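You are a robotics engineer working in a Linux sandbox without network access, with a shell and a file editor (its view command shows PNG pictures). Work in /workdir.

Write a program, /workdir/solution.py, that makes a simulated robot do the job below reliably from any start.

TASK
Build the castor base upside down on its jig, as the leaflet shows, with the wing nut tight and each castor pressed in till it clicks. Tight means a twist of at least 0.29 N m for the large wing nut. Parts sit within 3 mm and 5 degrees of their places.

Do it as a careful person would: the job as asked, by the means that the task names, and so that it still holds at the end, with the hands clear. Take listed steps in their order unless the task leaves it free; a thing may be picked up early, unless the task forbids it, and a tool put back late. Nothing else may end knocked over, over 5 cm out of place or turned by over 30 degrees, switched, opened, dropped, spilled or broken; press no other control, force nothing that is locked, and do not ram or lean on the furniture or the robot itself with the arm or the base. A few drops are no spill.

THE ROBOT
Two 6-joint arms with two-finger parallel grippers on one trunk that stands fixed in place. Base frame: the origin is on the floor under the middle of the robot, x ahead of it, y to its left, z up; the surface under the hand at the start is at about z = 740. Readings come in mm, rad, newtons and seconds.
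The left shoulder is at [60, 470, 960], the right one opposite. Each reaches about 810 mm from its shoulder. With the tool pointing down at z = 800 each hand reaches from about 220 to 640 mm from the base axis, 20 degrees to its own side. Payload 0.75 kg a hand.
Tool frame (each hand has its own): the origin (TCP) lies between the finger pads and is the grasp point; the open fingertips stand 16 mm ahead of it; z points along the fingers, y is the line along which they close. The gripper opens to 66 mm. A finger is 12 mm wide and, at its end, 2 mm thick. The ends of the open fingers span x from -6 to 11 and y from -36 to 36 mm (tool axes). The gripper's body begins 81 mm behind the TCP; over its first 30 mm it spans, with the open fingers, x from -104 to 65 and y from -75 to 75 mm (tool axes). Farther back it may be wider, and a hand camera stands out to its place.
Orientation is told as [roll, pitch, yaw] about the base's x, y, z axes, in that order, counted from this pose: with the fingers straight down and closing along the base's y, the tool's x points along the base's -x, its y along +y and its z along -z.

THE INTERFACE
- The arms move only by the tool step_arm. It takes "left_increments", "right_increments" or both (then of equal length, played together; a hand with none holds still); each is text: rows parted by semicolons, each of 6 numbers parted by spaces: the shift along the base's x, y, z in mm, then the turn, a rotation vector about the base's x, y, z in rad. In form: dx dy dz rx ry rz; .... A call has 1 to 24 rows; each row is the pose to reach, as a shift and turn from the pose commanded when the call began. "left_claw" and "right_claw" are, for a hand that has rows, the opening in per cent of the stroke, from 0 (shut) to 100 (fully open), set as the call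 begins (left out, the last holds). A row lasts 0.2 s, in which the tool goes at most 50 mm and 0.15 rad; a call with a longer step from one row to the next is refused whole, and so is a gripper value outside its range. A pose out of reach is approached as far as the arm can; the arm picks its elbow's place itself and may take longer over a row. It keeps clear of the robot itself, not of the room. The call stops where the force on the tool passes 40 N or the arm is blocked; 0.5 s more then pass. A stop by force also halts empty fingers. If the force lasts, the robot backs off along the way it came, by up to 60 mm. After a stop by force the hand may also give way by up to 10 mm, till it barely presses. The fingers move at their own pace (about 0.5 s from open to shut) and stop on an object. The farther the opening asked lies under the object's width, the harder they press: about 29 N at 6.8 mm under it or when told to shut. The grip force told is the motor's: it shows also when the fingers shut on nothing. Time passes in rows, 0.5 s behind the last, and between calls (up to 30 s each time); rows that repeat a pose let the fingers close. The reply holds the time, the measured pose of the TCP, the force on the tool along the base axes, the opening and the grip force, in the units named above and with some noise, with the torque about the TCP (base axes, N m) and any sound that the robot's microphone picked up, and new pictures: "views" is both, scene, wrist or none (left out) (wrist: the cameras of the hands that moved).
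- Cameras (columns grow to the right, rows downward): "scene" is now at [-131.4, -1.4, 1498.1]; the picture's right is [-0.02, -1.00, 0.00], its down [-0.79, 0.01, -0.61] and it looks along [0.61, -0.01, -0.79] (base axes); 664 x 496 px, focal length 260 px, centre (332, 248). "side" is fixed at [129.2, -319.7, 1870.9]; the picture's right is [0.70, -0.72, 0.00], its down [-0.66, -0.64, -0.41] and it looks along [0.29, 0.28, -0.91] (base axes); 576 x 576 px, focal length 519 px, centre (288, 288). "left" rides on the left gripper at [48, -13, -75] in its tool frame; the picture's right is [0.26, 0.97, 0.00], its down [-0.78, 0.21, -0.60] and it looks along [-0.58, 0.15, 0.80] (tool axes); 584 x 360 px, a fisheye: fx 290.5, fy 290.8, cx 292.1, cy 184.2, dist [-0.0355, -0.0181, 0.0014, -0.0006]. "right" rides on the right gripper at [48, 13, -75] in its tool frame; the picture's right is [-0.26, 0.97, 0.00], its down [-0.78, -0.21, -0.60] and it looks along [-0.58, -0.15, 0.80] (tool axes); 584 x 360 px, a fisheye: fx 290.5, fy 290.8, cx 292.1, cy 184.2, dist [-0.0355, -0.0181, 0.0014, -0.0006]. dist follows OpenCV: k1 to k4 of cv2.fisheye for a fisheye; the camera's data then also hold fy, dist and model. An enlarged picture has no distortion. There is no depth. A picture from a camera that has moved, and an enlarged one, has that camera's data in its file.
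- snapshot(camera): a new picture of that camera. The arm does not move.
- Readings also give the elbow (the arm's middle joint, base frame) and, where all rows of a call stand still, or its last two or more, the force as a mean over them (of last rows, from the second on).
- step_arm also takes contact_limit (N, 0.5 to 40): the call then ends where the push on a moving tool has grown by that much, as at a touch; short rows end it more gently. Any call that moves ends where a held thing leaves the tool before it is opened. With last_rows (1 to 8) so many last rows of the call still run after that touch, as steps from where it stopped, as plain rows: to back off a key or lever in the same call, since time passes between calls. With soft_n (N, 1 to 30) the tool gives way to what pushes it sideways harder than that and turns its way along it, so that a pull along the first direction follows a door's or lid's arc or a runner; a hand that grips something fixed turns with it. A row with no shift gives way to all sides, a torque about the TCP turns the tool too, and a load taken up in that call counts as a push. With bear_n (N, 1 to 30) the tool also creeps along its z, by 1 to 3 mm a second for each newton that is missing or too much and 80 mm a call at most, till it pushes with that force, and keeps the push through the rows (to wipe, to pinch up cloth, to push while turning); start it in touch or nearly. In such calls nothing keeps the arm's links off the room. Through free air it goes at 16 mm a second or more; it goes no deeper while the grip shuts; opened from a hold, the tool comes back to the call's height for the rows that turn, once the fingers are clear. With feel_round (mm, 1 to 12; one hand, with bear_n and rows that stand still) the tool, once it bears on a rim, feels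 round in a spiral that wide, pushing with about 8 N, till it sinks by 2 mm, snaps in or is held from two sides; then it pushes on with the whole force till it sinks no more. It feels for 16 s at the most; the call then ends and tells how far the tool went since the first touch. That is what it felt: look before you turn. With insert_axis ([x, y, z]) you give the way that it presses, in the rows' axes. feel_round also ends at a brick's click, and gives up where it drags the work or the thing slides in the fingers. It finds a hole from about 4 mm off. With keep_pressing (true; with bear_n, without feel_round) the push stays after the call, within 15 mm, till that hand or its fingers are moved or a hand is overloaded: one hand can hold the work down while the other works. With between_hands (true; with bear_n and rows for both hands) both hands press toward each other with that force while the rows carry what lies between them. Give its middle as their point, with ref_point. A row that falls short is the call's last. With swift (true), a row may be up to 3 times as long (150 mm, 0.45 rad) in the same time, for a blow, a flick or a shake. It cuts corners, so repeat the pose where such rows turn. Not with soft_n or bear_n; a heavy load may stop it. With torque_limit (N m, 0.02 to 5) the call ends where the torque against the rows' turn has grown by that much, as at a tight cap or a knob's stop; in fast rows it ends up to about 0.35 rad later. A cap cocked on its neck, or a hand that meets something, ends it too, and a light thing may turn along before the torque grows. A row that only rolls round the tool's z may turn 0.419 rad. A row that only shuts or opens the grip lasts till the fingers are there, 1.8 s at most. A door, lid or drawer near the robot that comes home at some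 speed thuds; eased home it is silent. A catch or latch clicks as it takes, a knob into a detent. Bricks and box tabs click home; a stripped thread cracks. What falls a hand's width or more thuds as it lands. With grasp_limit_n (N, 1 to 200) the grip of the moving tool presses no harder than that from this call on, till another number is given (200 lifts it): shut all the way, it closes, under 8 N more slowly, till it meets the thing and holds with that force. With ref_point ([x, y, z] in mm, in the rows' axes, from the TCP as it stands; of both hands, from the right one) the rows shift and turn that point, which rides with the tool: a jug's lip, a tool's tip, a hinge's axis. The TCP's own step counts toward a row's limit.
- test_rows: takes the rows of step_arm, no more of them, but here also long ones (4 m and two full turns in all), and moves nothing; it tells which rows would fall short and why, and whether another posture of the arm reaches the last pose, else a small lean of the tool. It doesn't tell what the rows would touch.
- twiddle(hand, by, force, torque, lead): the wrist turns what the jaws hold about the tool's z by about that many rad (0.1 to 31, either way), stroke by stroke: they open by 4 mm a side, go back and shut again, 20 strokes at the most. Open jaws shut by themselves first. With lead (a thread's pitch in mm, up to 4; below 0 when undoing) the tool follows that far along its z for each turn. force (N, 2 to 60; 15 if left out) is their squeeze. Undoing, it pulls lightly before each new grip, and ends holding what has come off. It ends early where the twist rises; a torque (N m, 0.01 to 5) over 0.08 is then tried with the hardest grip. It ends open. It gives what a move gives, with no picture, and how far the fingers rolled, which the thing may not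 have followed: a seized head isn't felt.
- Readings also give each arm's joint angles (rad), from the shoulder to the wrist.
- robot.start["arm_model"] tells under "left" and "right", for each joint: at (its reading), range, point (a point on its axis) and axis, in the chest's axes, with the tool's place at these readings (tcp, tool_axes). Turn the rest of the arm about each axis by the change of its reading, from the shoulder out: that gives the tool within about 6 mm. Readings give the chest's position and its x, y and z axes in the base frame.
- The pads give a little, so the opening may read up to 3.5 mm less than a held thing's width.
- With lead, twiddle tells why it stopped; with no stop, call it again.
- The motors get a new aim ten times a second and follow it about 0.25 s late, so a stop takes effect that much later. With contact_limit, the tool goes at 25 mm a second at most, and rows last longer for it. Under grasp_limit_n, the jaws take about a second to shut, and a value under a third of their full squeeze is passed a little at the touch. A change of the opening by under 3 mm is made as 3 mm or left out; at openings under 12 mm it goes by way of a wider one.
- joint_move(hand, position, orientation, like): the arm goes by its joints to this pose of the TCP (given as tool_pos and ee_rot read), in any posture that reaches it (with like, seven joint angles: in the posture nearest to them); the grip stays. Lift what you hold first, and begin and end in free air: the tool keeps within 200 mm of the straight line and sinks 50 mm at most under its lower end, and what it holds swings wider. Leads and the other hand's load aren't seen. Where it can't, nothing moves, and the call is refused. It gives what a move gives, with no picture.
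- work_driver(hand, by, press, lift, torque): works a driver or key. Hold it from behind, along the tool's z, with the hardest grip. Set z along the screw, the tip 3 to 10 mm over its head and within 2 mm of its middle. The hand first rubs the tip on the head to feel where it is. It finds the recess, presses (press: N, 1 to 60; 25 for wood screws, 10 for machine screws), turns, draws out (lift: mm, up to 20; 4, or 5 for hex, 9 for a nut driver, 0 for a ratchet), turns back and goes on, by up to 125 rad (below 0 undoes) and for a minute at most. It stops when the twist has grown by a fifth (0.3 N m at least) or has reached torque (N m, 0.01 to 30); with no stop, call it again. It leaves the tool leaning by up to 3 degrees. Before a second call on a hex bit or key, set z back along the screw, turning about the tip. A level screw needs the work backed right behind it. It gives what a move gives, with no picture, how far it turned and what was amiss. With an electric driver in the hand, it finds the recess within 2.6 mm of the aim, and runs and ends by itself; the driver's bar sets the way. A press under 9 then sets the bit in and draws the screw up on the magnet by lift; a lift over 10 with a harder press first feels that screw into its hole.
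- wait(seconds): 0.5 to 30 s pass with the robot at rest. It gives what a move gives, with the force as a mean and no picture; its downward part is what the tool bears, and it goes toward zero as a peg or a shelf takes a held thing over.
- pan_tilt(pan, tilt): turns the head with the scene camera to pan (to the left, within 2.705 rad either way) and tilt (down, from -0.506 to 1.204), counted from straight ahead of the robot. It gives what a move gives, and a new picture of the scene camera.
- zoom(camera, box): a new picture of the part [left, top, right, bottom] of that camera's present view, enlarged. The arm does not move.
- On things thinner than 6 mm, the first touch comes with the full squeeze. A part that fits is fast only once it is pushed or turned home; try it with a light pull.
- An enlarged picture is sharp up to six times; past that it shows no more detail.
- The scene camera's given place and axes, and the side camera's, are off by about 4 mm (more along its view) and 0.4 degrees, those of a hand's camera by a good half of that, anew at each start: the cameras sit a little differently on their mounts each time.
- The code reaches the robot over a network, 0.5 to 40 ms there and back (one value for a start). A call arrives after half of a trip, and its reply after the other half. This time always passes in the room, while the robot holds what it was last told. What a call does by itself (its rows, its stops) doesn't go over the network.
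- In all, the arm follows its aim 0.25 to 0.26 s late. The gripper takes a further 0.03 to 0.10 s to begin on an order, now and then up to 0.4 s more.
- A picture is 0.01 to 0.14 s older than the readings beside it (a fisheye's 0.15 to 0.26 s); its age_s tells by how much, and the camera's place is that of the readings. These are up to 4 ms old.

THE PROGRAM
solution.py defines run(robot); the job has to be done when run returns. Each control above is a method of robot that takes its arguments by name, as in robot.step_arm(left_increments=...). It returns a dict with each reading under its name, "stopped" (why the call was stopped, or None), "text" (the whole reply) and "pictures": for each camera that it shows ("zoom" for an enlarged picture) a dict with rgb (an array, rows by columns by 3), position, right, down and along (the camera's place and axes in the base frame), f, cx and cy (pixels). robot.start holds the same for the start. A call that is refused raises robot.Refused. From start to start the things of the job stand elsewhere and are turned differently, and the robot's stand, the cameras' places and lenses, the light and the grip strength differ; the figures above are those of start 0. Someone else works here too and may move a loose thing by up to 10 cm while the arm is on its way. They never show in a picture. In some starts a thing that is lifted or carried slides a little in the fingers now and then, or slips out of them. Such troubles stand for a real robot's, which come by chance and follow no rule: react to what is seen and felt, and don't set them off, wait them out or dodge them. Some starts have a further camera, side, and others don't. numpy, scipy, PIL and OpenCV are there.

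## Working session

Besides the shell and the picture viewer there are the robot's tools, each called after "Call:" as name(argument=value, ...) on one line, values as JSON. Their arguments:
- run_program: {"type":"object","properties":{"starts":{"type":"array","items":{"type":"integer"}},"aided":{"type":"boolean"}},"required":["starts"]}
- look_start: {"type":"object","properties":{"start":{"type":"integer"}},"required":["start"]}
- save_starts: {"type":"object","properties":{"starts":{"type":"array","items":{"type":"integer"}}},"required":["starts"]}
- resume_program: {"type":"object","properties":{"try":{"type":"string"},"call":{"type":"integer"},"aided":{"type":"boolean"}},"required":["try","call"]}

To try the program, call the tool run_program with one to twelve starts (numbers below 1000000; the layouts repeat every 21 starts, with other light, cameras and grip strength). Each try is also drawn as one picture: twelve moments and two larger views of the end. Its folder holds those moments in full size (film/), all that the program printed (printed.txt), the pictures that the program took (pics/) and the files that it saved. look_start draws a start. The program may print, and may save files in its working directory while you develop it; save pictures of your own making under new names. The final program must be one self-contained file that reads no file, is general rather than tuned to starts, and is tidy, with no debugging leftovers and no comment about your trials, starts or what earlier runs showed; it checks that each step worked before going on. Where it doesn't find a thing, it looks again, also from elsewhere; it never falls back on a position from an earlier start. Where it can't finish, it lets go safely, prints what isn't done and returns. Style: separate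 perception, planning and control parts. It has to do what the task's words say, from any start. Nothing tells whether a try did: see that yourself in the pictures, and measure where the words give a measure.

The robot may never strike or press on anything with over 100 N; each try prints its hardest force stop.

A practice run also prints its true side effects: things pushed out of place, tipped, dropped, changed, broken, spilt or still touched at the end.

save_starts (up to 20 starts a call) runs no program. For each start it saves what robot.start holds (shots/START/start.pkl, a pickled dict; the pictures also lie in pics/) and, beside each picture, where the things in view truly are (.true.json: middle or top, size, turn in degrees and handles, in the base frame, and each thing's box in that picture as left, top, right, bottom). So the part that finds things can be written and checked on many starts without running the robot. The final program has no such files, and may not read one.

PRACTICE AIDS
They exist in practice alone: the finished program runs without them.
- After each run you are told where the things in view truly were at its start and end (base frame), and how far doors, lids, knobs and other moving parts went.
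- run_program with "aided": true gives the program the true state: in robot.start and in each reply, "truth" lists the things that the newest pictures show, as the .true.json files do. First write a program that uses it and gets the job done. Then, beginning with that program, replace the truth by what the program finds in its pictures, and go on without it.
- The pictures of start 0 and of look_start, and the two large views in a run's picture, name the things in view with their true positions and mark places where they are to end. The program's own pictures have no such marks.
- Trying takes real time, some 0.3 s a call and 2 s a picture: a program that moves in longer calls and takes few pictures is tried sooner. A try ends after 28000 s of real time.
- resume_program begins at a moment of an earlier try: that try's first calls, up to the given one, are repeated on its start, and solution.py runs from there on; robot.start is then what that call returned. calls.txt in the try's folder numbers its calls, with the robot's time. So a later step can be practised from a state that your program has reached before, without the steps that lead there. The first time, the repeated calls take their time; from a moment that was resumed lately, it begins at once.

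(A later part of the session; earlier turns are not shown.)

```bash
cd /workdir; cat src/30_kin.py src/40_arm.py
```

```text
# ======================================================================================
# Planning
# ======================================================================================

class Chain:
    """The kinematics of one arm: waist, shoulder, elbow, forearm roll, wrist pitch and roll.

    Joint angles are always the ones that the motors read; offsets and base say how the arm truly
    stands. The wrist is kept bent to one side, since the arm gets stuck where it is straight.
    """

    UPPER, FORE, HAND = np.array([59.55, 0.0, 300.0]), 300.0, 199.75
    JOINTS = [0, 1, 3, 4, 5, 6]             # the readings have a seventh, unused, joint
    AXES = np.array([EZ, EY, EY, EZ, EY, EZ])

    def __init__(self, model, chest):
        self.shoulder = np.array(chest, float).round() + model["point"][1]
        self.signs = np.where(self.AXES[:, 2] > 0, model["axis"][0][2], 1.0)
        self.low, self.high = np.array(model["range"])[self.JOINTS].T + [[0.06], [-0.06]]
        self.low[2], self.low[4] = 0.2, 0.25
        self.offsets, self.base = np.zeros(6), np.eye(4)

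    def links(self, q):
        """The rotation after each joint and the place of each joint; the TCP comes last."""
        turns, rotation = [], np.eye(3)
        for axis, angle in zip(self.AXES, q * self.signs):
            rotation = rotation @ rot(axis * angle)
            turns.append(rotation)
        elbow = self.shoulder + turns[1] @ self.UPPER
        wrist = elbow + turns[2][:, 2] * self.FORE
        tcp = wrist + rotation[:, 2] * self.HAND
        return np.array(turns), np.array([self.shoulder] * 2 + [elbow] + [wrist] * 3 + [tcp])

    def reading(self, q):
        """The pose that the robot reads at these joint angles."""
        turns, places = self.links(q)
        return frame(turns[5], places[6])

    def forward(self, q):
        """The true pose at these joint angles."""
        return self.base @ self.reading(q + self.offsets)

    def jacobian(self, q):
        turns, places = self.links(q)
        axes = np.einsum("jab,jb->ja", turns, self.AXES) * self.signs[:, None]
        return np.c_[np.cross(axes, places[6] - places[:6]), axes].T

    def angles(self, reading):
        """The joint angles, elbow up, at which the robot reads a pose, or None."""
        wrist = reading[:3, 3] - reading[:3, 2] * self.HAND - self.shoulder
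        upper = norm(self.UPPER)
        cosine = (wrist @ wrist - upper ** 2 - self.FORE ** 2) / (2 * upper * self.FORE)
        if abs(cosine) > 1:
            return None
        bend, crank = math.acos(cosine), math.atan2(self.UPPER[0], self.UPPER[2])
        lift = math.atan2(self.FORE * math.sin(bend), upper + self.FORE * cosine)
        waist = heading(wrist)
        shoulder = math.atan2(math.hypot(*wrist[:2]), wrist[2]) - lift - crank
        rest = (rot(EZ * waist) @ rot(EY * (shoulder + bend + crank))).T @ reading[:3, :3]
        return self.signs * [waist, shoulder, bend + crank, math.atan2(rest[1, 2], rest[0, 2]),
                             math.acos(max(-1.0, min(1.0, rest[2, 2]))),
                             math.atan2(rest[2, 1], -rest[2, 0])]

    def solve(self, pose, spare=0.0):
        """The joint angles that truly reach a pose with some angle to spare, or None."""
        q = self.angles(inverse(self.base) @ pose)
        if q is None:
            return None
        q = q - self.offsets
        return q if (q > self.low + spare).all() and (q < self.high - spare).all() else None


# ======================================================================================
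# Control
# ======================================================================================

class Trouble(Exception):
    """A step that did not go as planned."""


class Arm:
    """One arm: where it truly is, and how its soft joints are brought where they should be."""

    PLAY = np.array([0.12, 0.8, 0.45, 0.2, 0.3, 0.25]) * DEG     # a joint trails its aim by this
    GIVE = np.array([0, 2, 1, 3, 2, 0]) * 1e-3 * DEG            # sag for each mm of lever
    STROKE = 66.0

    def __init__(self, rig, side):
        self.rig, self.side = rig, side
        start = rig.robot.start
        self.chain = Chain(start["arm_model"][side], start["chest position"])
        self.read(start)
        self.mount = inverse(self.chain.reading(self.q)) @ View(start["pictures"][side]).told
        self.bias = np.zeros(6)                     # where the joints rest, beyond their sag
        self.aim = self.q - self.sag(self.q)        # the joint angles that were last commanded
        self.synced = False                         # whether those are known, not just guessed
        self.stopped = None

    def read(self, reply):
        side = self.side
        axes = Rotation.from_euler("xyz", reply[side + "_ee_rot"]).as_matrix() @ DOWN
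        coarse = np.array(reply[side + "_joint angles"])[Chain.JOINTS]
        fine = self.chain.angles(frame(axes, reply[side + "_tool_pos"]))
        self.q = fine if fine is not None and abs(fine - coarse).max() < 0.02 else coarse
        self.opening = reply[side + "_grip_width"]
        self.squeeze = reply[side + "_finger_force"]
        self.force = np.array(reply[side + "_ft_force"])
        self.torque = np.array(reply[side + "_torque"])

    @property
    def pose(self):
        return self.chain.forward(self.q)

    def sag(self, q):
        return self.bias - self.chain.jacobian(q)[2] * self.GIVE

    def send(self, aims, opening=None, **options):
        """Commands a row for each set of joint angles; tells whether all of them ran."""
        if opening is not None:
            options[self.side + "_claw"] = float(np.clip(100 * opening / self.STROKE, 0, 100))
        for first in range(0, len(aims), 24):
            chunk, origin = aims[first:first + 24], self.chain.reading(self.aim)
            rows = [difference(self.chain.reading(aim), origin) for aim in chunk]
            options[self.side + "_increments"] = "; ".join(
                " ".join(f"{value:.4f}" for value in row) for row in rows)
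            reply = self.rig.call("step_arm", **options)
            self.stopped = reply["stopped"] or ("out of reach" in reply["text"] and "out of reach")
            if self.stopped:
                self.lose_aim()
                return False
            self.aim = chunk[-1]
        return True

    def lose_aim(self):
        """Takes up from the readings, after the robot has changed the commanded pose itself."""
        self.aim, self.synced = self.q - self.sag(self.q), False

    def sync(self, q=None):
        """Commands a pose outright, in free air, so that the steps from it are known again."""
        q = self.q if q is None else q
        aim = q - self.sag(q)
        pose = self.chain.reading(aim)
        angles = Rotation.from_matrix(pose[:3, :3] @ DOWN).as_euler("xyz")
        reply = self.rig.call("joint_move", hand=self.side, position=pose[:3, 3].tolist(),
                              orientation=angles.tolist(), like=np.insert(aim, 2, 0).tolist())
        self.aim, self.synced = aim, True
        if reply["stopped"] or abs(self.q - q).max() > 0.1:
            self.lose_aim()

    def follow(self, path, pace=45.0, rest=2, free=True, **options):
        """Takes the joints along a list of angles, leading each by what its friction holds back.

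        pace is the longest step of a row; free says that the hand ends in free air, where the
        way the joints trail tells what was truly commanded.
        """
        aims, last = [self.aim], self.q
        held, way = self.q.copy(), np.zeros(6)
        lead = np.clip(self.aim - self.q + self.sag(self.q), -self.PLAY, self.PLAY)
        for goal in path:
            way = np.where(abs(goal - held) > 0.04 * DEG, np.sign(goal - held), 0)
            held, lead = np.where(way, goal, held), np.where(way, way * self.PLAY, lead * 0.5)
            aims += self.rows_between(aims[-1], goal - self.sag(goal) + lead, last, goal, pace)
            last = goal
        done = self.send(aims[1:] + aims[-1:] * rest, **options)
        if done and free:
            trailing = self.aim - self.q + self.sag(self.q)
            expected = np.where(way, way * self.PLAY, np.clip(trailing, -self.PLAY, self.PLAY))
            self.bias = self.bias + (expected - trailing) * 0.55
        return done

    def rows_between(self, old, new, start, goal, pace):
        """Aims from old to new, so many that the move from start to goal keeps to the pace."""
        count = max(1, math.ceil(norm(difference(*map(self.chain.reading, (goal, start)))[:3])
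                                 / pace - 0.1))
        while True:
            aims = [old + (new - old) * k / count for k in range(count + 1)]
            poses = [self.chain.reading(aim) for aim in aims]
            steps = np.array([difference(a, b) for a, b in zip(poses[1:], poses)])
            excess = max(np.linalg.norm(steps[:, :3], axis=1).max() / 48,
                         np.linalg.norm(steps[:, 3:], axis=1).max() / 0.145,
                         abs(new - old).max() / count / 0.25)
            if excess <= 1:
                return aims[1:]
            count = max(count + 1, int(count * excess))

    def line(self, goal, pace=30.0, **options):
        """Takes the tool straight to a pose."""
        start = self.pose
        step = difference(goal, start)
        count = max(1, math.ceil(max(norm(step[:3]) / min(pace, 36), norm(step[3:]) / 0.11)))
        return self.trace([blend(start, goal, (k + 1) / count) for k in range(count)], **options)

    def trace(self, poses, **options):
        path = [self.chain.solve(pose, -0.04) for pose in poses]
        if any(q is None for q in path) or abs(np.diff([self.q] + path, axis=0)).max() > 1.5:
            raise Trouble("a move is out of reach")
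        return self.follow(path, **options)

    def settle(self, goal, across=0.6, along=1.5, lean=0.6 * DEG, tries=5, point=(0, 0, 0)):
        """Nudges the joints till a point of the tool is at its place in the goal."""
        for count in range(tries + 1):
            miss = apply(goal, point) - apply(self.pose, point)
            if (norm(miss[:2]) < across and abs(miss[2]) < along
                    and norm(difference(goal, self.pose)[3:]) < lean):
                return True
            if count < tries:
                self.follow([self.q + self.nudge(goal, point, across, along, lean)], rest=0)
        return False

    def nudge(self, goal, point, across, along, lean):
        """The joints' step toward a goal, leaving alone those that need not move."""
        pose, jacobian = self.pose, self.chain.jacobian(self.q)
        jacobian[:3] += np.cross(jacobian[3:].T, pose[:3, :3] @ point).T
        miss = np.r_[apply(goal, point) - apply(pose, point), difference(goal, pose)[3:]]
        scale = 1 / np.array([across, across, along, lean, lean, lean])
        jacobian, miss = jacobian * scale[:, None], miss * scale
        jitter = np.linalg.norm(jacobian * self.PLAY * 0.3, axis=0) ** 2
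        best, least = np.zeros(6), math.inf
        for moving in map(np.array, itertools.product((False, True), repeat=6)):
            if moving.any():
                step = np.zeros(6)
                step[moving] = np.linalg.lstsq(jacobian[:, moving], miss, rcond=None)[0]
                cost = norm(jacobian @ step - miss) ** 2 + jitter[moving].sum() * 0.3
                if cost < least and abs(step).max() < 0.3:
                    best, least = step, cost
        return best

    def grip(self, opening, rows=1, **options):
        return self.send([self.aim] * rows, opening, **options)

    def fingers(self):
        """The fingers as bodies in the tool's frame."""
        return [Body(shift(0, side * self.opening / 2, 0), shape=FINGERS[side]) for side in (1, -1)]

    def picture(self, points=None):
        """An enlarged picture from the hand's camera that takes in some points, or the fingers."""
        camera, box = self.pose @ self.mount, np.array([[92.0, 0.0], [492.0, 360.0]])
        if points is not None:
            lens, local = self.rig.robot.start["pictures"][self.side], apply(inverse(camera), points)
            pixels = unit(local[:, :2]) * np.arccos(unit(local)[:, 2:]) * lens["f"] * 0.985
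            pixels += [lens["cx"], lens["cy"]]
            middle = (pixels.min(0) + pixels.max(0)) / 2
            size = np.array(np.shape(lens["rgb"])[1::-1])
            half = np.minimum(np.maximum(np.ptp(pixels, axis=0) / 2, 55), [200, size[1] / 2])
            middle = np.clip(middle, half, size - half)
            box = np.array([middle - half, middle + half])
        reply = self.rig.call("zoom", camera=self.side, box=box.ravel().round(1).tolist())
        view = View(reply["pictures"]["zoom"], Body(camera))
        view.covers = [(b.shape, inverse(self.mount) @ b.pose, True) for b in self.fingers()]
        return view


class Rig:
    """The robot: both arms and the head."""

    def __init__(self, robot):
        self.robot, self.arms, self.text = robot, [], ""
        self.left, self.right = self.arms = [Arm(self, "left"), Arm(self, "right")]

    def call(self, control, **arguments):
        try:
            reply = getattr(self.robot, control)(**arguments)
        except self.robot.Refused as refusal:
            raise Trouble(f"{control} was refused: {refusal}") from refusal
        if "left_tool_pos" in reply:
            self.text = reply["text"]
            for arm in self.arms:
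                arm.read(reply)
        return reply
```

```bash
cd /workdir; cat dev/mk.sh dev/dbg.py dev/h1.py dev/e_8.py
```

```text
#!/bin/bash
# experiment build: all finished src pieces + dbg + experiment
cd /workdir; cat $(ls src/*.py | grep -v '^src/9') dev/dbg.py "$@" > solution.py; python3 -m py_compile solution.py && echo built
import pickle,time,base64,zlib,traceback,os
np.set_printoptions(precision=2,suppress=True,linewidth=170)
U=np.array([1,1,1,57.3,57.3,57.3])
LOG=[]; NOTES=[]
class Proxy:
    def __init__(s,robot): s._r=robot; s.start=robot.start; s.Refused=robot.Refused; s.n=0; s.t=robot.start.get('t',0); Proxy.me=s
    def __getattr__(s,name):
        if name.startswith('_'): raise AttributeError(name)
        def call(**k):
            try: r=getattr(s._r,name)(**k)
            except s.Refused as e: LOG.append(dict(name=name,args=k,refused=str(e))); raise
            s.n+=1; s.t=r.get('t',s.t)
            keep={a:b for a,b in r.items() if a not in('pictures','arm_model')}
            keep['pictures']={c:{**p,'rgb':cv2.imencode('.png',np.ascontiguousarray(p['rgb']))[1].tobytes() if 0 else None} for c,p in r.get('pictures',{}).items()}
            LOG.append(dict(name=name,args=k,reply=keep,n=s.n)); return r
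        return call
def note(*a):
    line='[%d %.0fs] '%(Proxy.me.n,Proxy.me.t)+' '.join(('%.2f'%x if isinstance(x,float) else str(x)) for x in a); NOTES.append(line)
    with open('notes.txt','a') as f: f.write(line+'\n')
def snap(name,view,bodies):
    im=view.rgb.copy()
    for b in bodies:
        pl,tg,_=visible_edges(view,b,bodies)
        if not len(pl): continue
        px,n,_=edge_pixels(view,b,pl,tg); o,t=match_edges(view,px,n,1.)
        for p,tt in zip(px,t): cv2.circle(im,(int(round(p[0])),int(round(p[1]))),1,(0,255,0) if tt>.4 else (255,0,0),-1)
    cv2.imwrite('s%03d_%s.jpg'%(Proxy.me.n,name),im[...,::-1],[1,88])
def dump(): pickle.dump(LOG,open('log.pkl','wb'))
def run(robot):
    try: main(Proxy(robot))
    except Exception: print(traceback.format_exc()[-900:])
    finally: dump()
def aimR(az,tilt,roll=0): return rot(EZ*az)@rot(-EY*tilt)@DOWN@rot(EZ*roll)
def go(arm,T,**k):
    q=arm.chain.solve(T)
    if q is None: raise Trouble('go: out of reach')
    ok=arm.follow([q],**k)
    if not ok: note('STOP go',arm.stopped)
    return ok
def park(arm): go(arm,frame(aimR(.3*np.sign(arm.chain.shoulder[1]),0),[330,550*np.sign(arm.chain.shoulder[1]),1080]),rest=0)
def campose(arm,point,az,elev,dist,roll=0):
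    R=aimR(az,math.pi/2-elev-22*DEG,roll); d=np.array([-math.sin(22*DEG),0,math.cos(22*DEG)])
    return frame(R,np.array(point,float)-R@(arm.mount[:3,3]+d*dist))
def calibrate(rig,hubxy):
    hub=Body(shift(*hubxy,740),None,HUB); cal=Calibration(rig.arms,hub)
    for arm in rig.arms: park(arm)
    for arm in rig.arms:
        az=heading(hub.pose[:3,3]-arm.chain.shoulder); first=True
        for daz,el,d,roll in((0,55,240,0),(.7,45,230,0),(-.7,45,230,0),(0,58,240,1.2),(0,58,240,-1.2)):
            T=campose(arm,hub.pose[:3,3]+50*EZ,az+daz,el*DEG,d,roll)
            if arm.chain.solve(T) is None: note('skip',daz,el,roll); continue
            go(arm,T); v=arm.picture(); m=find_mount(v,arm.mount,arm.fingers())
            if m: cal.add(arm,m,False)
            g=v.camera.pose.copy(); ok=find_camera(v,hub,.2 if first else .05)
            if ok: cal.add(arm,v.camera,True); first=False
            r=cal.solve(); note('cal',arm.side,bool(m),ok,hub.support,difference(v.camera.pose,g)*U,r[-2:])
        park(arm)
    note('hub',untwist(hub.pose)*U)
    return hub
def corners(body,pad=12):
    p=np.vstack([s.points for s in body.shape.solids]); return apply(body.pose,list(itertools.product(*zip(p.min(0)-pad,p.max(0)+pad))))
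def observe(view,shape,pose,spread,covers=(),reach=0,widths=(5,3,2,1.3,1,1)):
    b=Body(pose,spread,shape); old=view.covers; view.covers=old+[(s,p,False) for s,p in covers]
    if reach:
        c=view.camera.pose; d=apply(inverse(c),pose[:3,3])[2]; off,_=best_offset(view,[b],reach*view.f/d); b.pose=shift(c[:3,:2]@off*d/view.f)@b.pose
    fit([(view,[b])],widths); view.covers=old; return b
def headzoom(rig,scene,P,f):
    u,v=View(scene).project(np.array(P,float)); H,W=scene['rgb'].shape[:2]; k=min(6,f/scene['f'])
    return View(rig.call('zoom',camera='scene',box=[u-W/2/k,v-H/2/k,u+W/2/k,v+H/2/k])['pictures']['zoom'])
def state(rig,**more):
    return dict(arms=[dict(off=a.chain.offsets,base=a.chain.base,mount=a.mount,aim=a.aim,bias=a.bias) for a in rig.arms],start=rig.robot.start,**more)
def save_state(rig,name,**more):
    s=state(rig,**more); s['start']={k:v for k,v in s['start'].items() if k!='truth'}; s['start']['pictures']={c:{**p,'rgb':np.broadcast_to(np.uint8(0),np.shape(p['rgb']))} for c,p in s['start']['pictures'].items()}
    pickle.dump(s,open('st_%s_%d.pkl'%(name,Proxy.me.n),'wb')); note('state',name)
def load_state(robot,f):
    s=pickle.load(open(f,'rb')); now=robot.start; robot.start=s['start']; rig=Rig(robot)
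    for a,d in zip(rig.arms,s['arms']): a.chain.offsets,a.chain.base,a.mount,a.aim,a.bias=d['off'],d['base'],d['mount'],d['aim'],d.get('bias',np.zeros(6)); a.read(now)
    return rig,s
PAD=np.array([3.8,0,12.])
def at_pad(R,p): return frame(R,np.array(p,float)-R@PAD)
def back(T,d): return T@shift(0,0,-d)
def pick(arm,shape,pose,R,pt,opening,name,spin=1e-3,covers=(),lift=70,held_spread=[1,.7,1,.05,.08,.05]):
    """R: tool axes in the world, pt: pad point in the thing's frame"""
    T=at_pad(R,apply(pose,pt)); go(arm,raised(back(T,70),60),opening=opening); arm.line(back(T,65)); v=arm.picture(corners(Body(pose,None,shape)))
    b=observe(v,shape,pose,level_spread(pose,4,1.,.005,spin),reach=8,covers=covers); snap(name,v,[b]); note(name,b.support,b.seen,difference(b.pose,pose)*U)
    R=rot(EZ*difference(b.pose,pose)[5])@R; pose=b.pose; T=at_pad(R,apply(pose,pt))
    arm.line(raised(back(T,10),15)); arm.line(T,pace=10); note('miss',difference(T,arm.pose)*U); arm.settle(T,1,1.2,1.5*DEG,tries=2); note('miss',difference(T,arm.pose)*U,arm.force)
    arm.grip(0,4); note('grip',arm.opening,arm.squeeze,difference(T,arm.pose)*U); held=inverse(arm.pose)@pose; held=shift(0,-apply(held,pt)[1],0)@held
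    p=arm.pose; arm.trace([raised(p,z) for z in(5,10,20,40,lift)]); note('lift',arm.opening,arm.force)
    return look_held(arm,shape,held,name+'_held',held_spread)
def look_held(arm,shape,held,name,spread):
    v=arm.picture(corners(Body(arm.pose@held,None,shape))); b=observe(v,shape,arm.pose@held,spread,reach=2); snap(name,v,[b]); note(name,b.support,b.seen,untwist(inverse(held)@inverse(arm.pose)@b.pose)*U,np.sqrt(np.diag(b.covariance))*U)
    return inverse(arm.pose)@b.pose
def level_goal(arm,held,R,p):
    """tool pose near orientation R with the held thing upright at p"""
    own=R@held[:3,:3]; return frame(swing(own[:,2],EZ)@own,p)@inverse(held)
def snd(rig): return [l for l in rig.text.split('\n') if 'sound' in l or 'click' in l or 'heard' in l]
def main(robot):
    rig,s=load_state(robot,'/workdir/runs/015_start0/st_bush_39.pkl'); L,R=rig.arms; H=s['hub']; leg=s['leg']; sock=leg@shift(SOCKET,0,SOCKET_TOP+FLANGE); R.sync()
    scene=rig.call('pan_tilt',pan=0,tilt=.85)['pictures']['scene']; TIP=np.array([3.8,0,16.2])
    C=pickle.load(open('/workdir/dev/castor0.pkl','rb')); z=C[:3,2]; A=aimR(heading(-z),30*DEG,math.pi); R.line(raised(R.pose,80))
    up=np.sign(C[2,1]); held=pick(R,CASTOR,C,A,AXLE+[0,up*12,0],62,'castor',spin=.1,lift=140,held_spread=[1,1,1,.05,.08,.05])
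    best=None
    for a in np.arange(24)*15*DEG:
        G=frame(rot(EZ*a),sock[:3,3])@inverse(held); q=R.chain.solve(G,.15); q2=R.chain.solve(raised(G,70),.1)
        if q is not None and q2 is not None:
            c=G[:3,2]@leg[:3,0]; note(a/DEG,q,c)
            if best is None or c<best[0]: best=(c,a)
    goal=lambda z:frame(rot(EZ*best[1]),sock[:3,3]+[0,0,z])@inverse(held)
    go(R,goal(130)); R.line(goal(50)); held=look_held(R,CASTOR,held,'c_h2',[1,1,1,.03,.05,.03]); pt=apply(held,[0,0,-STEM])
    R.line(goal(STEM+6),pace=10); R.settle(goal(STEM+5),.6,2,.7*DEG,point=pt); note('at',untwist(inverse(sock)@R.pose@held)*U,R.force); headzoom(rig,scene,sock[:3,3],1560); R.picture()
    for z in(STEM-4,STEM-11,2,-8):
        R.line(goal(z),pace=4,free=False); note('down',z,R.stopped,untwist(inverse(sock)@R.pose@held)*U,R.force,snd(rig))
    held=look_held(R,CASTOR,held,'c_h3',[1,1,1,.03,.05,.03]); R.line(R.pose,free=False); C=R.pose@held; R.grip(62,2); R.line(back(R.pose,50)); R.line(raised(R.pose,70)); headzoom(rig,scene,sock[:3,3],1560)
    az=heading(sock[:3,3]-R.chain.shoulder)
    for roll in(0,1.5):
        A=aimR(az,0,roll); go(R,frame(A,C[:3,3]+[0,0,95]+A[:,0]*-20)); v=R.picture(corners(Body(C,None,CASTOR))); b=observe(v,CASTOR,C,level_spread(C,2,4,.05,.2),reach=6); snap('stands',v,[b]); C=b.pose; note('stands',b.support,untwist(inverse(sock)@C)*U)
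    save_state(rig,'stands',hub=H,leg=leg,castor=C)
```

```bash
cd /workdir; cat dev/e_5.py dev/e_7.py dev/sim.py dev/lib.py dev/tools.py dev/t.py; cat runs/016_start0/notes.txt; ls runs/016_start0 runs/016_start0/pics
```

```text
def main(robot):
    rig,s=load_state(robot,'/workdir/runs/011_start0/st_nuton_43.pkl'); L,R=rig.arms; H=s['hub']; R.lose_aim()
    az=heading(H[:3,3]-R.chain.shoulder); c=H[:3,3]; TIP=np.array([0,0,16.2])
    t=next(t for t in np.arange(0,40)*DEG if all(R.chain.solve(frame(aimR(az,t),c+[0,0,z]-aimR(az,t)@TIP),.05) is not None for z in(88,125))); note('tilt',t/DEG)
    N=H@shift(0,0,87.5)@turn(EZ,-101*DEG)
    def tip(roll,z): A=aimR(az,t,roll); return frame(A,c+[0,0,z]-aimR(az,t)@TIP)
    def look(name):
        nonlocal N,H
        v=R.picture(corners(Body(raised(H,62),None,DISC),20))
        h=observe(v,HUB,H,level_spread(H,1.5,1,.004,.3),covers=[(DISC,raised(H,62))],widths=(8,5,3,2,1.3,1,1)); H=h.pose
        d=observe(v,DISC,raised(H,62),level_spread(H,1,1,.004,.001),covers=[(NUT,N)],widths=(3,2,1.3,1,1))
        best=max((observe(v,NUT,N@turn(EZ,a),level_spread(N,1,3,.02,.2),widths=(8,5,3,2,1.3,1,1)) for a in np.arange(8)*math.pi/8),key=lambda b:b.support); N=best.pose; snap(name,v,[h,d,best])
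        note(name,best.support,'nut on disc',(inverse(d.pose)@N)[:3,3],'lean',N[:2,2]*57,'yaw',heading(N[:,0])/DEG%180,'hub',heading(H[:,0])/DEG,h.support)
    def roll(to,**k):
        base=R.chain.reading(R.aim); d=to-R.aim[5]; n=max(1,math.ceil(abs(d)/.4)); aims=[R.aim+np.r_[0,0,0,0,0,d*(i+1)/n] for i in range(n)]; return R.send(aims,**k)
    R.line(tip(0,125),opening=31); roll(-2.9)
    for k in range(7):
        look('n%d'%k); z=N[2,3]-740
        # roll at which the closing axis is square to the wings
        rs=np.arange(-2.95,.3,.02); r0=rs[np.argmin([abs(aimR(az,t,r)[:,1]@N[:3,0]) for r in rs])]
        roll(r0); T=lambda z:frame(R.pose[:3,:3],tip(0,z)[:3,3])
        R.trace([T(z+25),T(z+15),T(z+7)]); note('in',r0,R.opening,difference(T(z+7),R.pose)*U,R.force,R.torque@R.pose[:3,2]); P=R.pose
        for r in np.linspace(r0,2.95,4)[1:]:
            roll(r); note('roll',R.stopped,R.opening,(R.aim[5]-R.q[5])/DEG,R.pose[:3,3]-P[:3,3],R.force,R.torque@R.pose[:3,2])
        if k<2: R.picture(corners(Body(raised(H,80),None,NUT)))
        roll(2.7); R.trace([T(z+20),T(125)]); roll(-2.9); save_state(rig,'fork',hub=H,nut=N)
    look('end')
def main(robot):
    rig,s=load_state(robot,'/workdir/runs/009_start0/st_leg1_56.pkl'); L,R=rig.arms; H=s['hub']; o=np.array([-3.6,3.3,0]); c=H[:3,3]
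    for a in rig.arms: a.sync(); note(a.synced)
    scene=rig.call('pan_tilt',pan=0,tilt=.85)['pictures']['scene']; TIP=np.array([3.8,0,16.2])
    def tip(a,z,side=-21): 
        p=apply(shift(c)@turn(EZ,a),[165,side,z]); A=aimR(heading(p-L.chain.shoulder),15*DEG); return frame(A,p-A@TIP)
    a0=heading(H[:,0])+144*DEG; go(L,tip(a0,110,-32),opening=0); L.line(tip(a0,36,-32)); L.trace([tip(a0+a,36) for a in np.linspace(0,72,15)*DEG],free=False); note('pushed',difference(tip(a0+72*DEG,36),L.pose)*U,L.force)
    L.trace([tip(a0+70*DEG,40),tip(a0+69*DEG,70),tip(a0+69*DEG,110)]); park(L); H=H@turn(EZ,72*DEG); leg=H@turn(EZ,144*DEG)@shift(LEG_SEAT,0,22)
    B=shift(np.array([358,-165,740])+o); az=heading(B[:3,3]-R.chain.shoulder)
    held=pick(R,BUSH,B,aimR(az,0),[0,0,23.5],42,'bush')
    goal=lambda z:level_goal(R,held,aimR(az,0),apply(leg,[SOCKET,0,SOCKET_TOP+z]))
    go(R,goal(50)); R.line(goal(25)); v=R.picture(); b=observe(v,LEG,leg,level_spread(leg,3,1,.004,.03),covers=[(BUSH,R.pose@held)],reach=10); snap('socket',v,[b]); note('leg',b.support,b.seen,difference(b.pose,leg)*U,np.sqrt(np.diag(b.covariance))*U); leg=b.pose
    held=look_held(R,BUSH,held,'bush_h2',[.7,.4,.7,.02,.04,.02]); pt=held[:3,3]; sock=leg@shift(SOCKET,0,SOCKET_TOP)
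    R.line(goal(6),pace=10); R.settle(goal(5),.4,1.5,.7*DEG,point=pt); note('at',untwist(inverse(sock)@R.pose@held)*U,R.force)
    for z in(-4,-12,-20):
        R.line(goal(z),pace=4,free=False); note('down',z,R.stopped,untwist(inverse(sock)@R.pose@held)*U,R.force,[l for l in rig.text.split('\n') if 'sound' in l or 'click' in l])
    held=look_held(R,BUSH,held,'bush_h3',[.7,.4,2,.02,.04,.02]); R.grip(42,2); R.line(raised(R.pose,35))
    def seen(name):
        nonlocal leg,sock
        v=R.picture(corners(Body(sock,None,WASHER),30)); l=observe(v,LEG,leg,level_spread(leg,2,1,.004,.02),covers=[(BUSH,raised(sock,-20))]); leg=l.pose; sock=leg@shift(SOCKET,0,SOCKET_TOP)
        b=observe(v,BUSH,raised(sock,-20),level_spread(sock,.3,4,.02,.001),covers=[(LEG,leg)],widths=(12,8,5,3,2,1.3,1,1)); snap(name,v,[l,b]); note(name,b.support,untwist(inverse(sock)@b.pose)*U)
    seen('b_in'); A=aimR(az,0,math.pi/2*0); T=lambda z:frame(A,apply(sock,[0,0,z])+A[:,1]*8.5-A@TIP)
    R.line(T(20),opening=0); 
    for z in(5,0,-6,-12,-18):
        R.line(T(z),pace=6,free=False); note('press',z,difference(R.pose,T(0))*U,R.force,[l for l in rig.text.split('\n') if 'sound' in l or 'click' in l])
    R.line(T(40),opening=60); seen('b_pressed'); save_state(rig,'bush',hub=H,leg=leg)
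    # castor
    z=unit([451-433,-500+519,0]); C=pickle.load(open('/workdir/dev/castor0.pkl','rb')); z=C[:3,2]
    for roll in(0,math.pi):
        A=aimR(heading(-z),0,roll); q=R.chain.solve(at_pad(A,apply(C,AXLE))); note(roll,q)
        if q is not None and abs(q[5])<2.6: break
    up=np.sign(C[2,1]); held=pick(R,CASTOR,C,A,AXLE+[0,up*11,0],62,'castor',spin=.1,lift=140,held_spread=[1,1,1,.05,.08,.05]); save_state(rig,'castor',hub=H,leg=leg,held=held)
    C=R.pose@held; ax=unit(np.cross(-C[:3,2],-EZ)); pv=R.pose[:3,3]
    for k in(.5,1):
        Q=rot(ax*k*math.pi/2)@C[:3,:3]; best=None
        for a in np.arange(24)*15*DEG:
            G=frame(rot(EZ*a)@Q,[420,-330,950])@inverse(held); q=R.chain.solve(G,.1)
            if q is not None and (best is None or abs(q-R.q).max()<abs(best-R.q).max()): best=q
        R.follow([best]); note('turned',best,R.stopped,R.opening); v=R.picture(); b=observe(v,CASTOR,R.pose@held,[1,1,1,.05,.1,.05]); snap('turned',v,[b]); note(b.support,untwist(inverse(held)@inverse(R.pose)@b.pose)*U); headzoom(rig,scene,R.pose[:3,3],1560)
# offline stand-ins for replaying logged pictures
from lib import *
class FakeRobot:
    class Refused(Exception): pass
    def __init__(s,n): s.start=pickle.load(open(f'/workdir/shots/{n}/start.pkl','rb'))
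def logview(rig,l):
    a=getattr(rig,l['h']); a.read(l); v=View(l['pic'],Body(a.pose@a.mount)); v.covers=[(b.shape,inverse(a.mount)@b.pose,True) for b in a.fingers()]; return a,v
def calib_from(rig,L,hubxy,verbose=True):
    hub=Body(shift(*hubxy,740),None,HUB); cal=Calibration(rig.arms,hub); seen=set()
    for l in L:
        a,v=logview(rig,l); t=time.time(); m=find_mount(v,a.mount,a.fingers())
        if m: cal.add(a,m,False)
        g=v.camera.pose.copy(); ok=find_camera(v,hub,.05 if a in seen else .2); 
        if ok: cal.add(a,v.camera,True); seen.add(a)
        t1=time.time(); r=cal.solve()
        if verbose: print(a.side,bool(m),ok,round(hub.support,2),(difference(v.camera.pose,g)*[1,1,1,57,57,57]).round(1),r.round(1)[-2:],'%.2f %.2f'%(t1-t,time.time()-t1))
    return hub,cal
exec(open('/workdir/dev/h1.py').read())
U=np.array([1,1,1,57.3,57.3,57.3])
def runlog(run): return [l for l in pickle.load(open(f'/workdir/runs/{run}/log.pkl','rb')) if 'reply' in l]
def rig_at(run,st,n):
    """rig with the state file st and the readings as of call n"""
    L=runlog(run); r=FakeRobot(0); r.start=[l['reply'] for l in L if l['n']<=n and 'left_tool_pos' in l['reply']][-1]
    return load_state(r,glob.glob(f'/workdir/runs/{st}' if '/' in st else f'/workdir/runs/{run}/st_{st}*')[0])
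def pic_at(run,n):
    k=[l['n'] for l in runlog(run) if l['name']=='zoom']; F=sorted(glob.glob(f'/workdir/runs/{run}/pics/*_zoom.png'),key=lambda f:int(os.path.basename(f).split('_')[0]))[-len(k):]
    return load(F[k.index(n)])
def wire(view,shape,pose,im,col=(0,255,0),scale=1):
    for s in shape.solids:
        p=(view.project(apply(pose,s.points))+.5)*scale-.5; cv2.polylines(im,[cv2.convexHull(p.astype(np.float32)).round().astype(np.int32)],True,col,1)
import glob,sys
sys.path.insert(0,'/workdir/dev')
for _f in sorted(glob.glob('/workdir/src/*.py')): exec(compile(open(_f).read(),_f,'exec'))
from tools import load,pics,tile,rect
import pickle,json,time,os
def draw(view,bodies,scale=1,crop=None,gamma=1,pad=15):
    im=cv2.resize((255*(view.rgb/255.)**gamma).astype(np.uint8),None,fx=scale,fy=scale,interpolation=cv2.INTER_CUBIC); allp=[]
    for b in bodies:
        pl,tg,_=visible_edges(view,b,bodies)
        if not len(pl): continue
        px,n,_=edge_pixels(view,b,pl,tg); o,t=match_edges(view,px,n,1.)
        if crop is None or crop is True or b is crop: allp.append(px)
        for p,tt in zip(px,t):
            q=(p+.5)*scale-.5
            cv2.circle(im,(int(round(q[0])),int(round(q[1]))),1,(0,255,0) if tt>.4 else (255,0,0),-1)
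    if crop is not None and allp:
        a=np.vstack(allp); lo=np.maximum((a.min(0)-pad)*scale,0).astype(int); hi=((a.max(0)+pad)*scale).astype(int)
        im=im[lo[1]:hi[1],lo[0]:hi[0]]
    return im
def shapefit(build,P,sight,free,iters=6,widths=(3,2,1.3,1,1,1),prior=3.):
    """build(P)->dict name->Shape; sight: [(view,[bodies with .kind])]; fits params `free` with all poses"""
    for it in range(iters):
        S=build(P)
        for v,g in sight:
            for b in g: b.shape=S[b.kind]
        dS=[build({**P,k:P[k]+1e-3}) for k in free]
        bodies=[b for b in dict.fromkeys(b for v,g in sight for b in(v.camera,*g)) if b.spread is not None]
        sl={b:slice(6*i,6*i+6) for i,b in enumerate(bodies)}; n=6*len(bodies); N=np.zeros((n+len(free),)*2); g_=np.zeros(len(N))
        N[n:,n:]=np.eye(len(free))/prior**2; w=widths[min(it,len(widths)-1)]; res=[]
        for b in bodies:
            W=np.linalg.inv(b.spread); N[sl[b],sl[b]]=W; g_[sl[b]]=W@untwist(inverse(b.pose)@b.guess)
        for v,g in sight:
            for b in g:
                pl,tg,num=visible_edges(v,b,g)
                if not len(pl): continue
                px,nm,loc=edge_pixels(v,b,pl,tg); o,t=match_edges(v,px,nm,w)
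                s=np.c_[nm,-(nm*loc[:,:2]).sum(1)/loc[:,2]]*v.f/loc[:,2:]
                J=np.zeros((len(pl),len(N))); own=s@(v.camera.pose[:3,:3].T@b.pose[:3,:3])
                if v.camera in sl: J[:,sl[v.camera]]=np.c_[-s,np.cross(s,loc)]
                if b in sl: J[:,sl[b]]=np.c_[own,np.cross(pl,own)]
                eye=apply(inverse(b.pose),v.camera.pose[:3,3])
                for k,d in enumerate(dS):
                    p2,_,n2=d[b.kind].facing(eye); m=dict(zip(n2,p2))
                    dp=np.array([m.get(i,p)-p for i,p in zip(num,pl)])/1e-3; dp[np.abs(dp).max(1)>500]=0
                    J[:,n+k]=(dp*own).sum(1)
                Wt=J.T*(t/w**2); N+=Wt@J; g_+=Wt@o; res.append(np.c_[o,t])
        C=np.linalg.inv(N); st=C@g_
        for b in bodies: b.pose=b.pose@twist(st[sl[b]])
        for k,name in enumerate(free): P[name]+=st[n+k]
    r=np.vstack(res); print('rms',np.sqrt((r[:,0]**2*r[:,1]).sum()/r[:,1].sum()).round(3),'trust',r[:,1].mean().round(2))
    print({k:(round(float(P[k]),2),round(float(np.sqrt(C[n+i,n+i])),2)) for i,k in enumerate(free)})
    S=build(P)
    for v,g in sight:
        for b in g: b.shape=S[b.kind]
    return S
def kb(kind,S,pose,spread=None):
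    b=Body(pose,spread,S[kind]); b.kind=kind; return b
import numpy as np, cv2, json, glob, os
from PIL import Image
np.set_printoptions(precision=3,suppress=True,linewidth=170)
def load(f):
    f=f[:-4] if f.endswith('.png') else f
    c=json.load(open(f+'.json'))
    for k in('position','right','down','along'): c[k]=np.array(c[k])
    c['rgb']=np.array(Image.open(f+'.png').convert('RGB')); return c
def pics(run): return [f for f in sorted(glob.glob(f'/workdir/runs/{run}/pics/*.png')) if not os.path.basename(f).startswith('000')]
def proj(c,P):
    d=np.asarray(P,float)-c['position']; z=d@c['along']
    return np.stack([c['cx']+c['f']*(d@c['right'])/z,c['cy']+c['f']*(d@c['down'])/z],-1)
def back(c,uv,z):
    uv=np.asarray(uv,float)
    d=c['along']+(uv[...,:1]-c['cx'])/c['f']*c['right']+(uv[...,1:]-c['cy'])/c['f']*c['down']
    return c['position']+d*((z-c['position'][2])/d[...,2:])
def rect(c,ctr,yaw,hw,hh,s=5,grid=10,gamma=1):
    xs=np.arange(-hw*s,hw*s)/s; ys=-np.arange(-hh*s,hh*s)/s
    X,Y=np.meshgrid(xs,ys); a=np.radians(yaw)
    P=np.stack([ctr[0]+X*np.cos(a)-Y*np.sin(a),ctr[1]+X*np.sin(a)+Y*np.cos(a),X*0+ctr[2]],-1)
    uv=(proj(c,P)-.5).astype(np.float32)
    im=cv2.remap(c['rgb'],uv[...,0],uv[...,1],cv2.INTER_CUBIC)
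    im=(255*(im/255.)**gamma).astype(np.uint8)
    if grid:
        for x in range(-(hw//grid)*grid,hw,grid):
            for y in range(-(hh//grid)*grid,hh,grid):
                cv2.circle(im,(int((x+hw)*s),int((hh-y)*s)),2 if x*y==0 else 1,(255,0,0),-1)
    return im
def tile(ims,n,f):
    H=max(i.shape[0] for i in ims);W=max(i.shape[1] for i in ims)
    out=np.zeros((H*((len(ims)+n-1)//n),W*n,3),np.uint8)
    for k,i in enumerate(ims): out[k//n*H:k//n*H+i.shape[0],k%n*W:k%n*W+i.shape[1]]=i
    Image.fromarray(out).save(f if '/' in f else '/workdir/viz/'+f)
#!/usr/bin/env python3
# tile pictures: t.py cols size files...
import sys; sys.path.insert(0,'/workdir/dev')
from tools import *
n,s=int(sys.argv[1]),int(sys.argv[2]); ims=[]
for f in sys.argv[3:]:
    i=np.array(Image.open(f).convert('RGB')); i=cv2.resize(i,None,fx=s/max(i.shape),fy=s/max(i.shape),interpolation=cv2.INTER_AREA)
    cv2.putText(i,os.path.basename(f)[:-4][:22],(3,13),0,.45,(255,255,0),1); ims.append(i)
tile(ims,n,'a.png')
[6 142s] castor 0.69 344 [-2.12 -1.28  1.08  0.22  0.08  0.05]
[8 145s] miss [ 0.23 -0.45 -0.49 -0.08  0.06 -0.16]
[8 145s] miss [ 0.23 -0.45 -0.49 -0.08  0.06 -0.16] [1.  1.2 1.1]
[9 146s] grip 38.60 29.30 [ 0.01  0.14 -0.4   0.11  0.15 -0.28]
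[10 149s] lift 38.60 [ 0.8 -0.2 -3. ]
[11 149s] castor_held 0.75 248 [ 0.03 -0.08 -0.09  0.18 -0.19  0.2 ] [0.05 0.1  0.06 0.19 0.16 0.31]
[11 149s] 45.00 [ 1.27  0.97  1.1  -0.84  1.73  2.28] -0.12
[11 149s] 60.00 [ 1.31  0.82  1.39 -0.96  1.49  2.29] -0.34
[11 149s] 75.00 [ 1.34  0.7   1.65 -1.12  1.27  2.32] -0.53
[11 149s] 90.00 [ 1.34  0.59  1.89 -1.35  1.07  2.4 ] -0.69
[11 149s] 105.00 [ 1.3   0.5   2.1  -1.67  0.89  2.52] -0.80
[11 149s] 120.00 [ 1.22  0.42  2.26 -2.11  0.77  2.72] -0.86
[11 149s] 165.00 [ 0.71  0.39  2.35  2.4   0.75 -2.8 ] -0.68
[11 149s] 180.00 [ 0.58  0.44  2.23  1.9   0.85 -2.6 ] -0.52
[11 149s] 195.00 [ 0.51  0.52  2.05  1.51  1.01 -2.45] -0.32
[11 149s] 210.00 [ 0.48  0.61  1.84  1.24  1.2  -2.37] -0.10
[11 149s] 225.00 [ 0.49  0.73  1.6   1.04  1.41 -2.33] 0.12
[11 149s] 240.00 [ 0.52  0.86  1.33  0.89  1.64 -2.32] 0.34
[11 149s] 255.00 [ 0.57  1.    1.02  0.78  1.88 -2.33] 0.54
[14 155s] c_h2 0.74 248 [ 1.73 -0.56 -0.84 -0.13 -3.39 -0.52] [0.05 0.1  0.06 0.18 0.15 0.3 ]
[17 158s] at [ -0.73   0.14  27.29   0.1   -0.54 -96.47] [-0.5 -1.7  0.7]
[20 160s] down 17.30 False [ -0.03   1.22  19.7    0.11   0.28 -96.1 ] [-1.6  0.2  3.4] []
[21 161s] down 10.30 False [ -1.98  -0.31  11.97  -0.22   0.08 -96.14] [-1.1 -2.   1.9] []
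[22 163s] down 2 False [ -1.69   0.75   4.58  -0.1    0.58 -95.81] [0.3 2.2 2.5] []
[23 164s] down -8 False [ -4.59  -2.69  -0.79  -0.2    1.54 -95.02] [-2.6 -3.2  7.9] []
[24 164s] c_h3 0.56 248 [-0.94  0.01  0.44 -0.06  1.82  0.16] [0.1  0.15 0.1  0.29 0.23 0.36]
[31 174s] stands 0.21 [ -2.8   -1.35  -0.04   1.15   4.96 -94.68]
[33 177s] stands 0.21 [ -0.24  -0.81   0.42   0.99   1.62 -93.43]
[33 177s] state stands
runs/016_start0:
calls.txt
film
film.png
log.pkl
notes.txt
pics
printed.txt
s006_castor.jpg
s011_castor_held.jpg
s014_c_h2.jpg
s024_c_h3.jpg
s031_stands.jpg
s033_stands.jpg
solution.py
st_stands_33.pkl

runs/016_start0/pics:
118_zoom.json
118_zoom.png
120_scene.json
120_scene.png
124_zoom.json
124_zoom.png
130_zoom.json
130_zoom.png
134_zoom.json
134_zoom.png
138_zoom.json
138_zoom.png
139_zoom.json
139_zoom.png
145_zoom.json
145_zoom.png
150_zoom.json
150_zoom.png
153_zoom.json
153_zoom.png
155_zoom.json
155_zoom.png
```

View /workdir/start0/pics/000_scene.png

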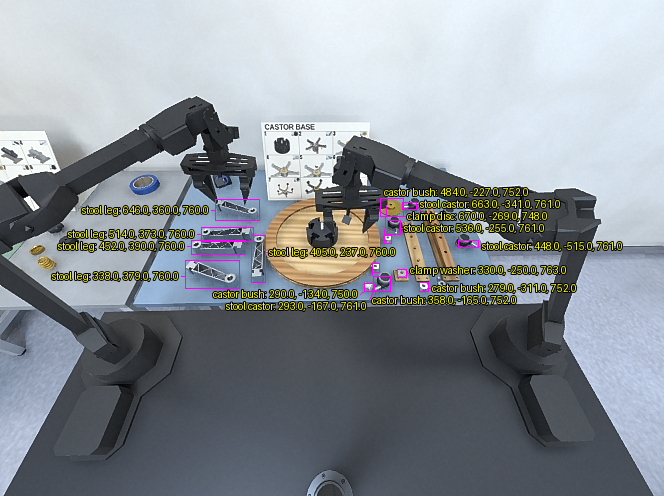

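```bash
cd /workdir; R=runs/016_start0; python3 dev/t.py 3 560 $R/pics/124_zoom.png $R/pics/130_zoom.png $R/pics/134_zoom.png $R/pics/138_zoom.png $R/pics/139_zoom.png $R/pics/145_zoom.png
```

```text
(no output)
```

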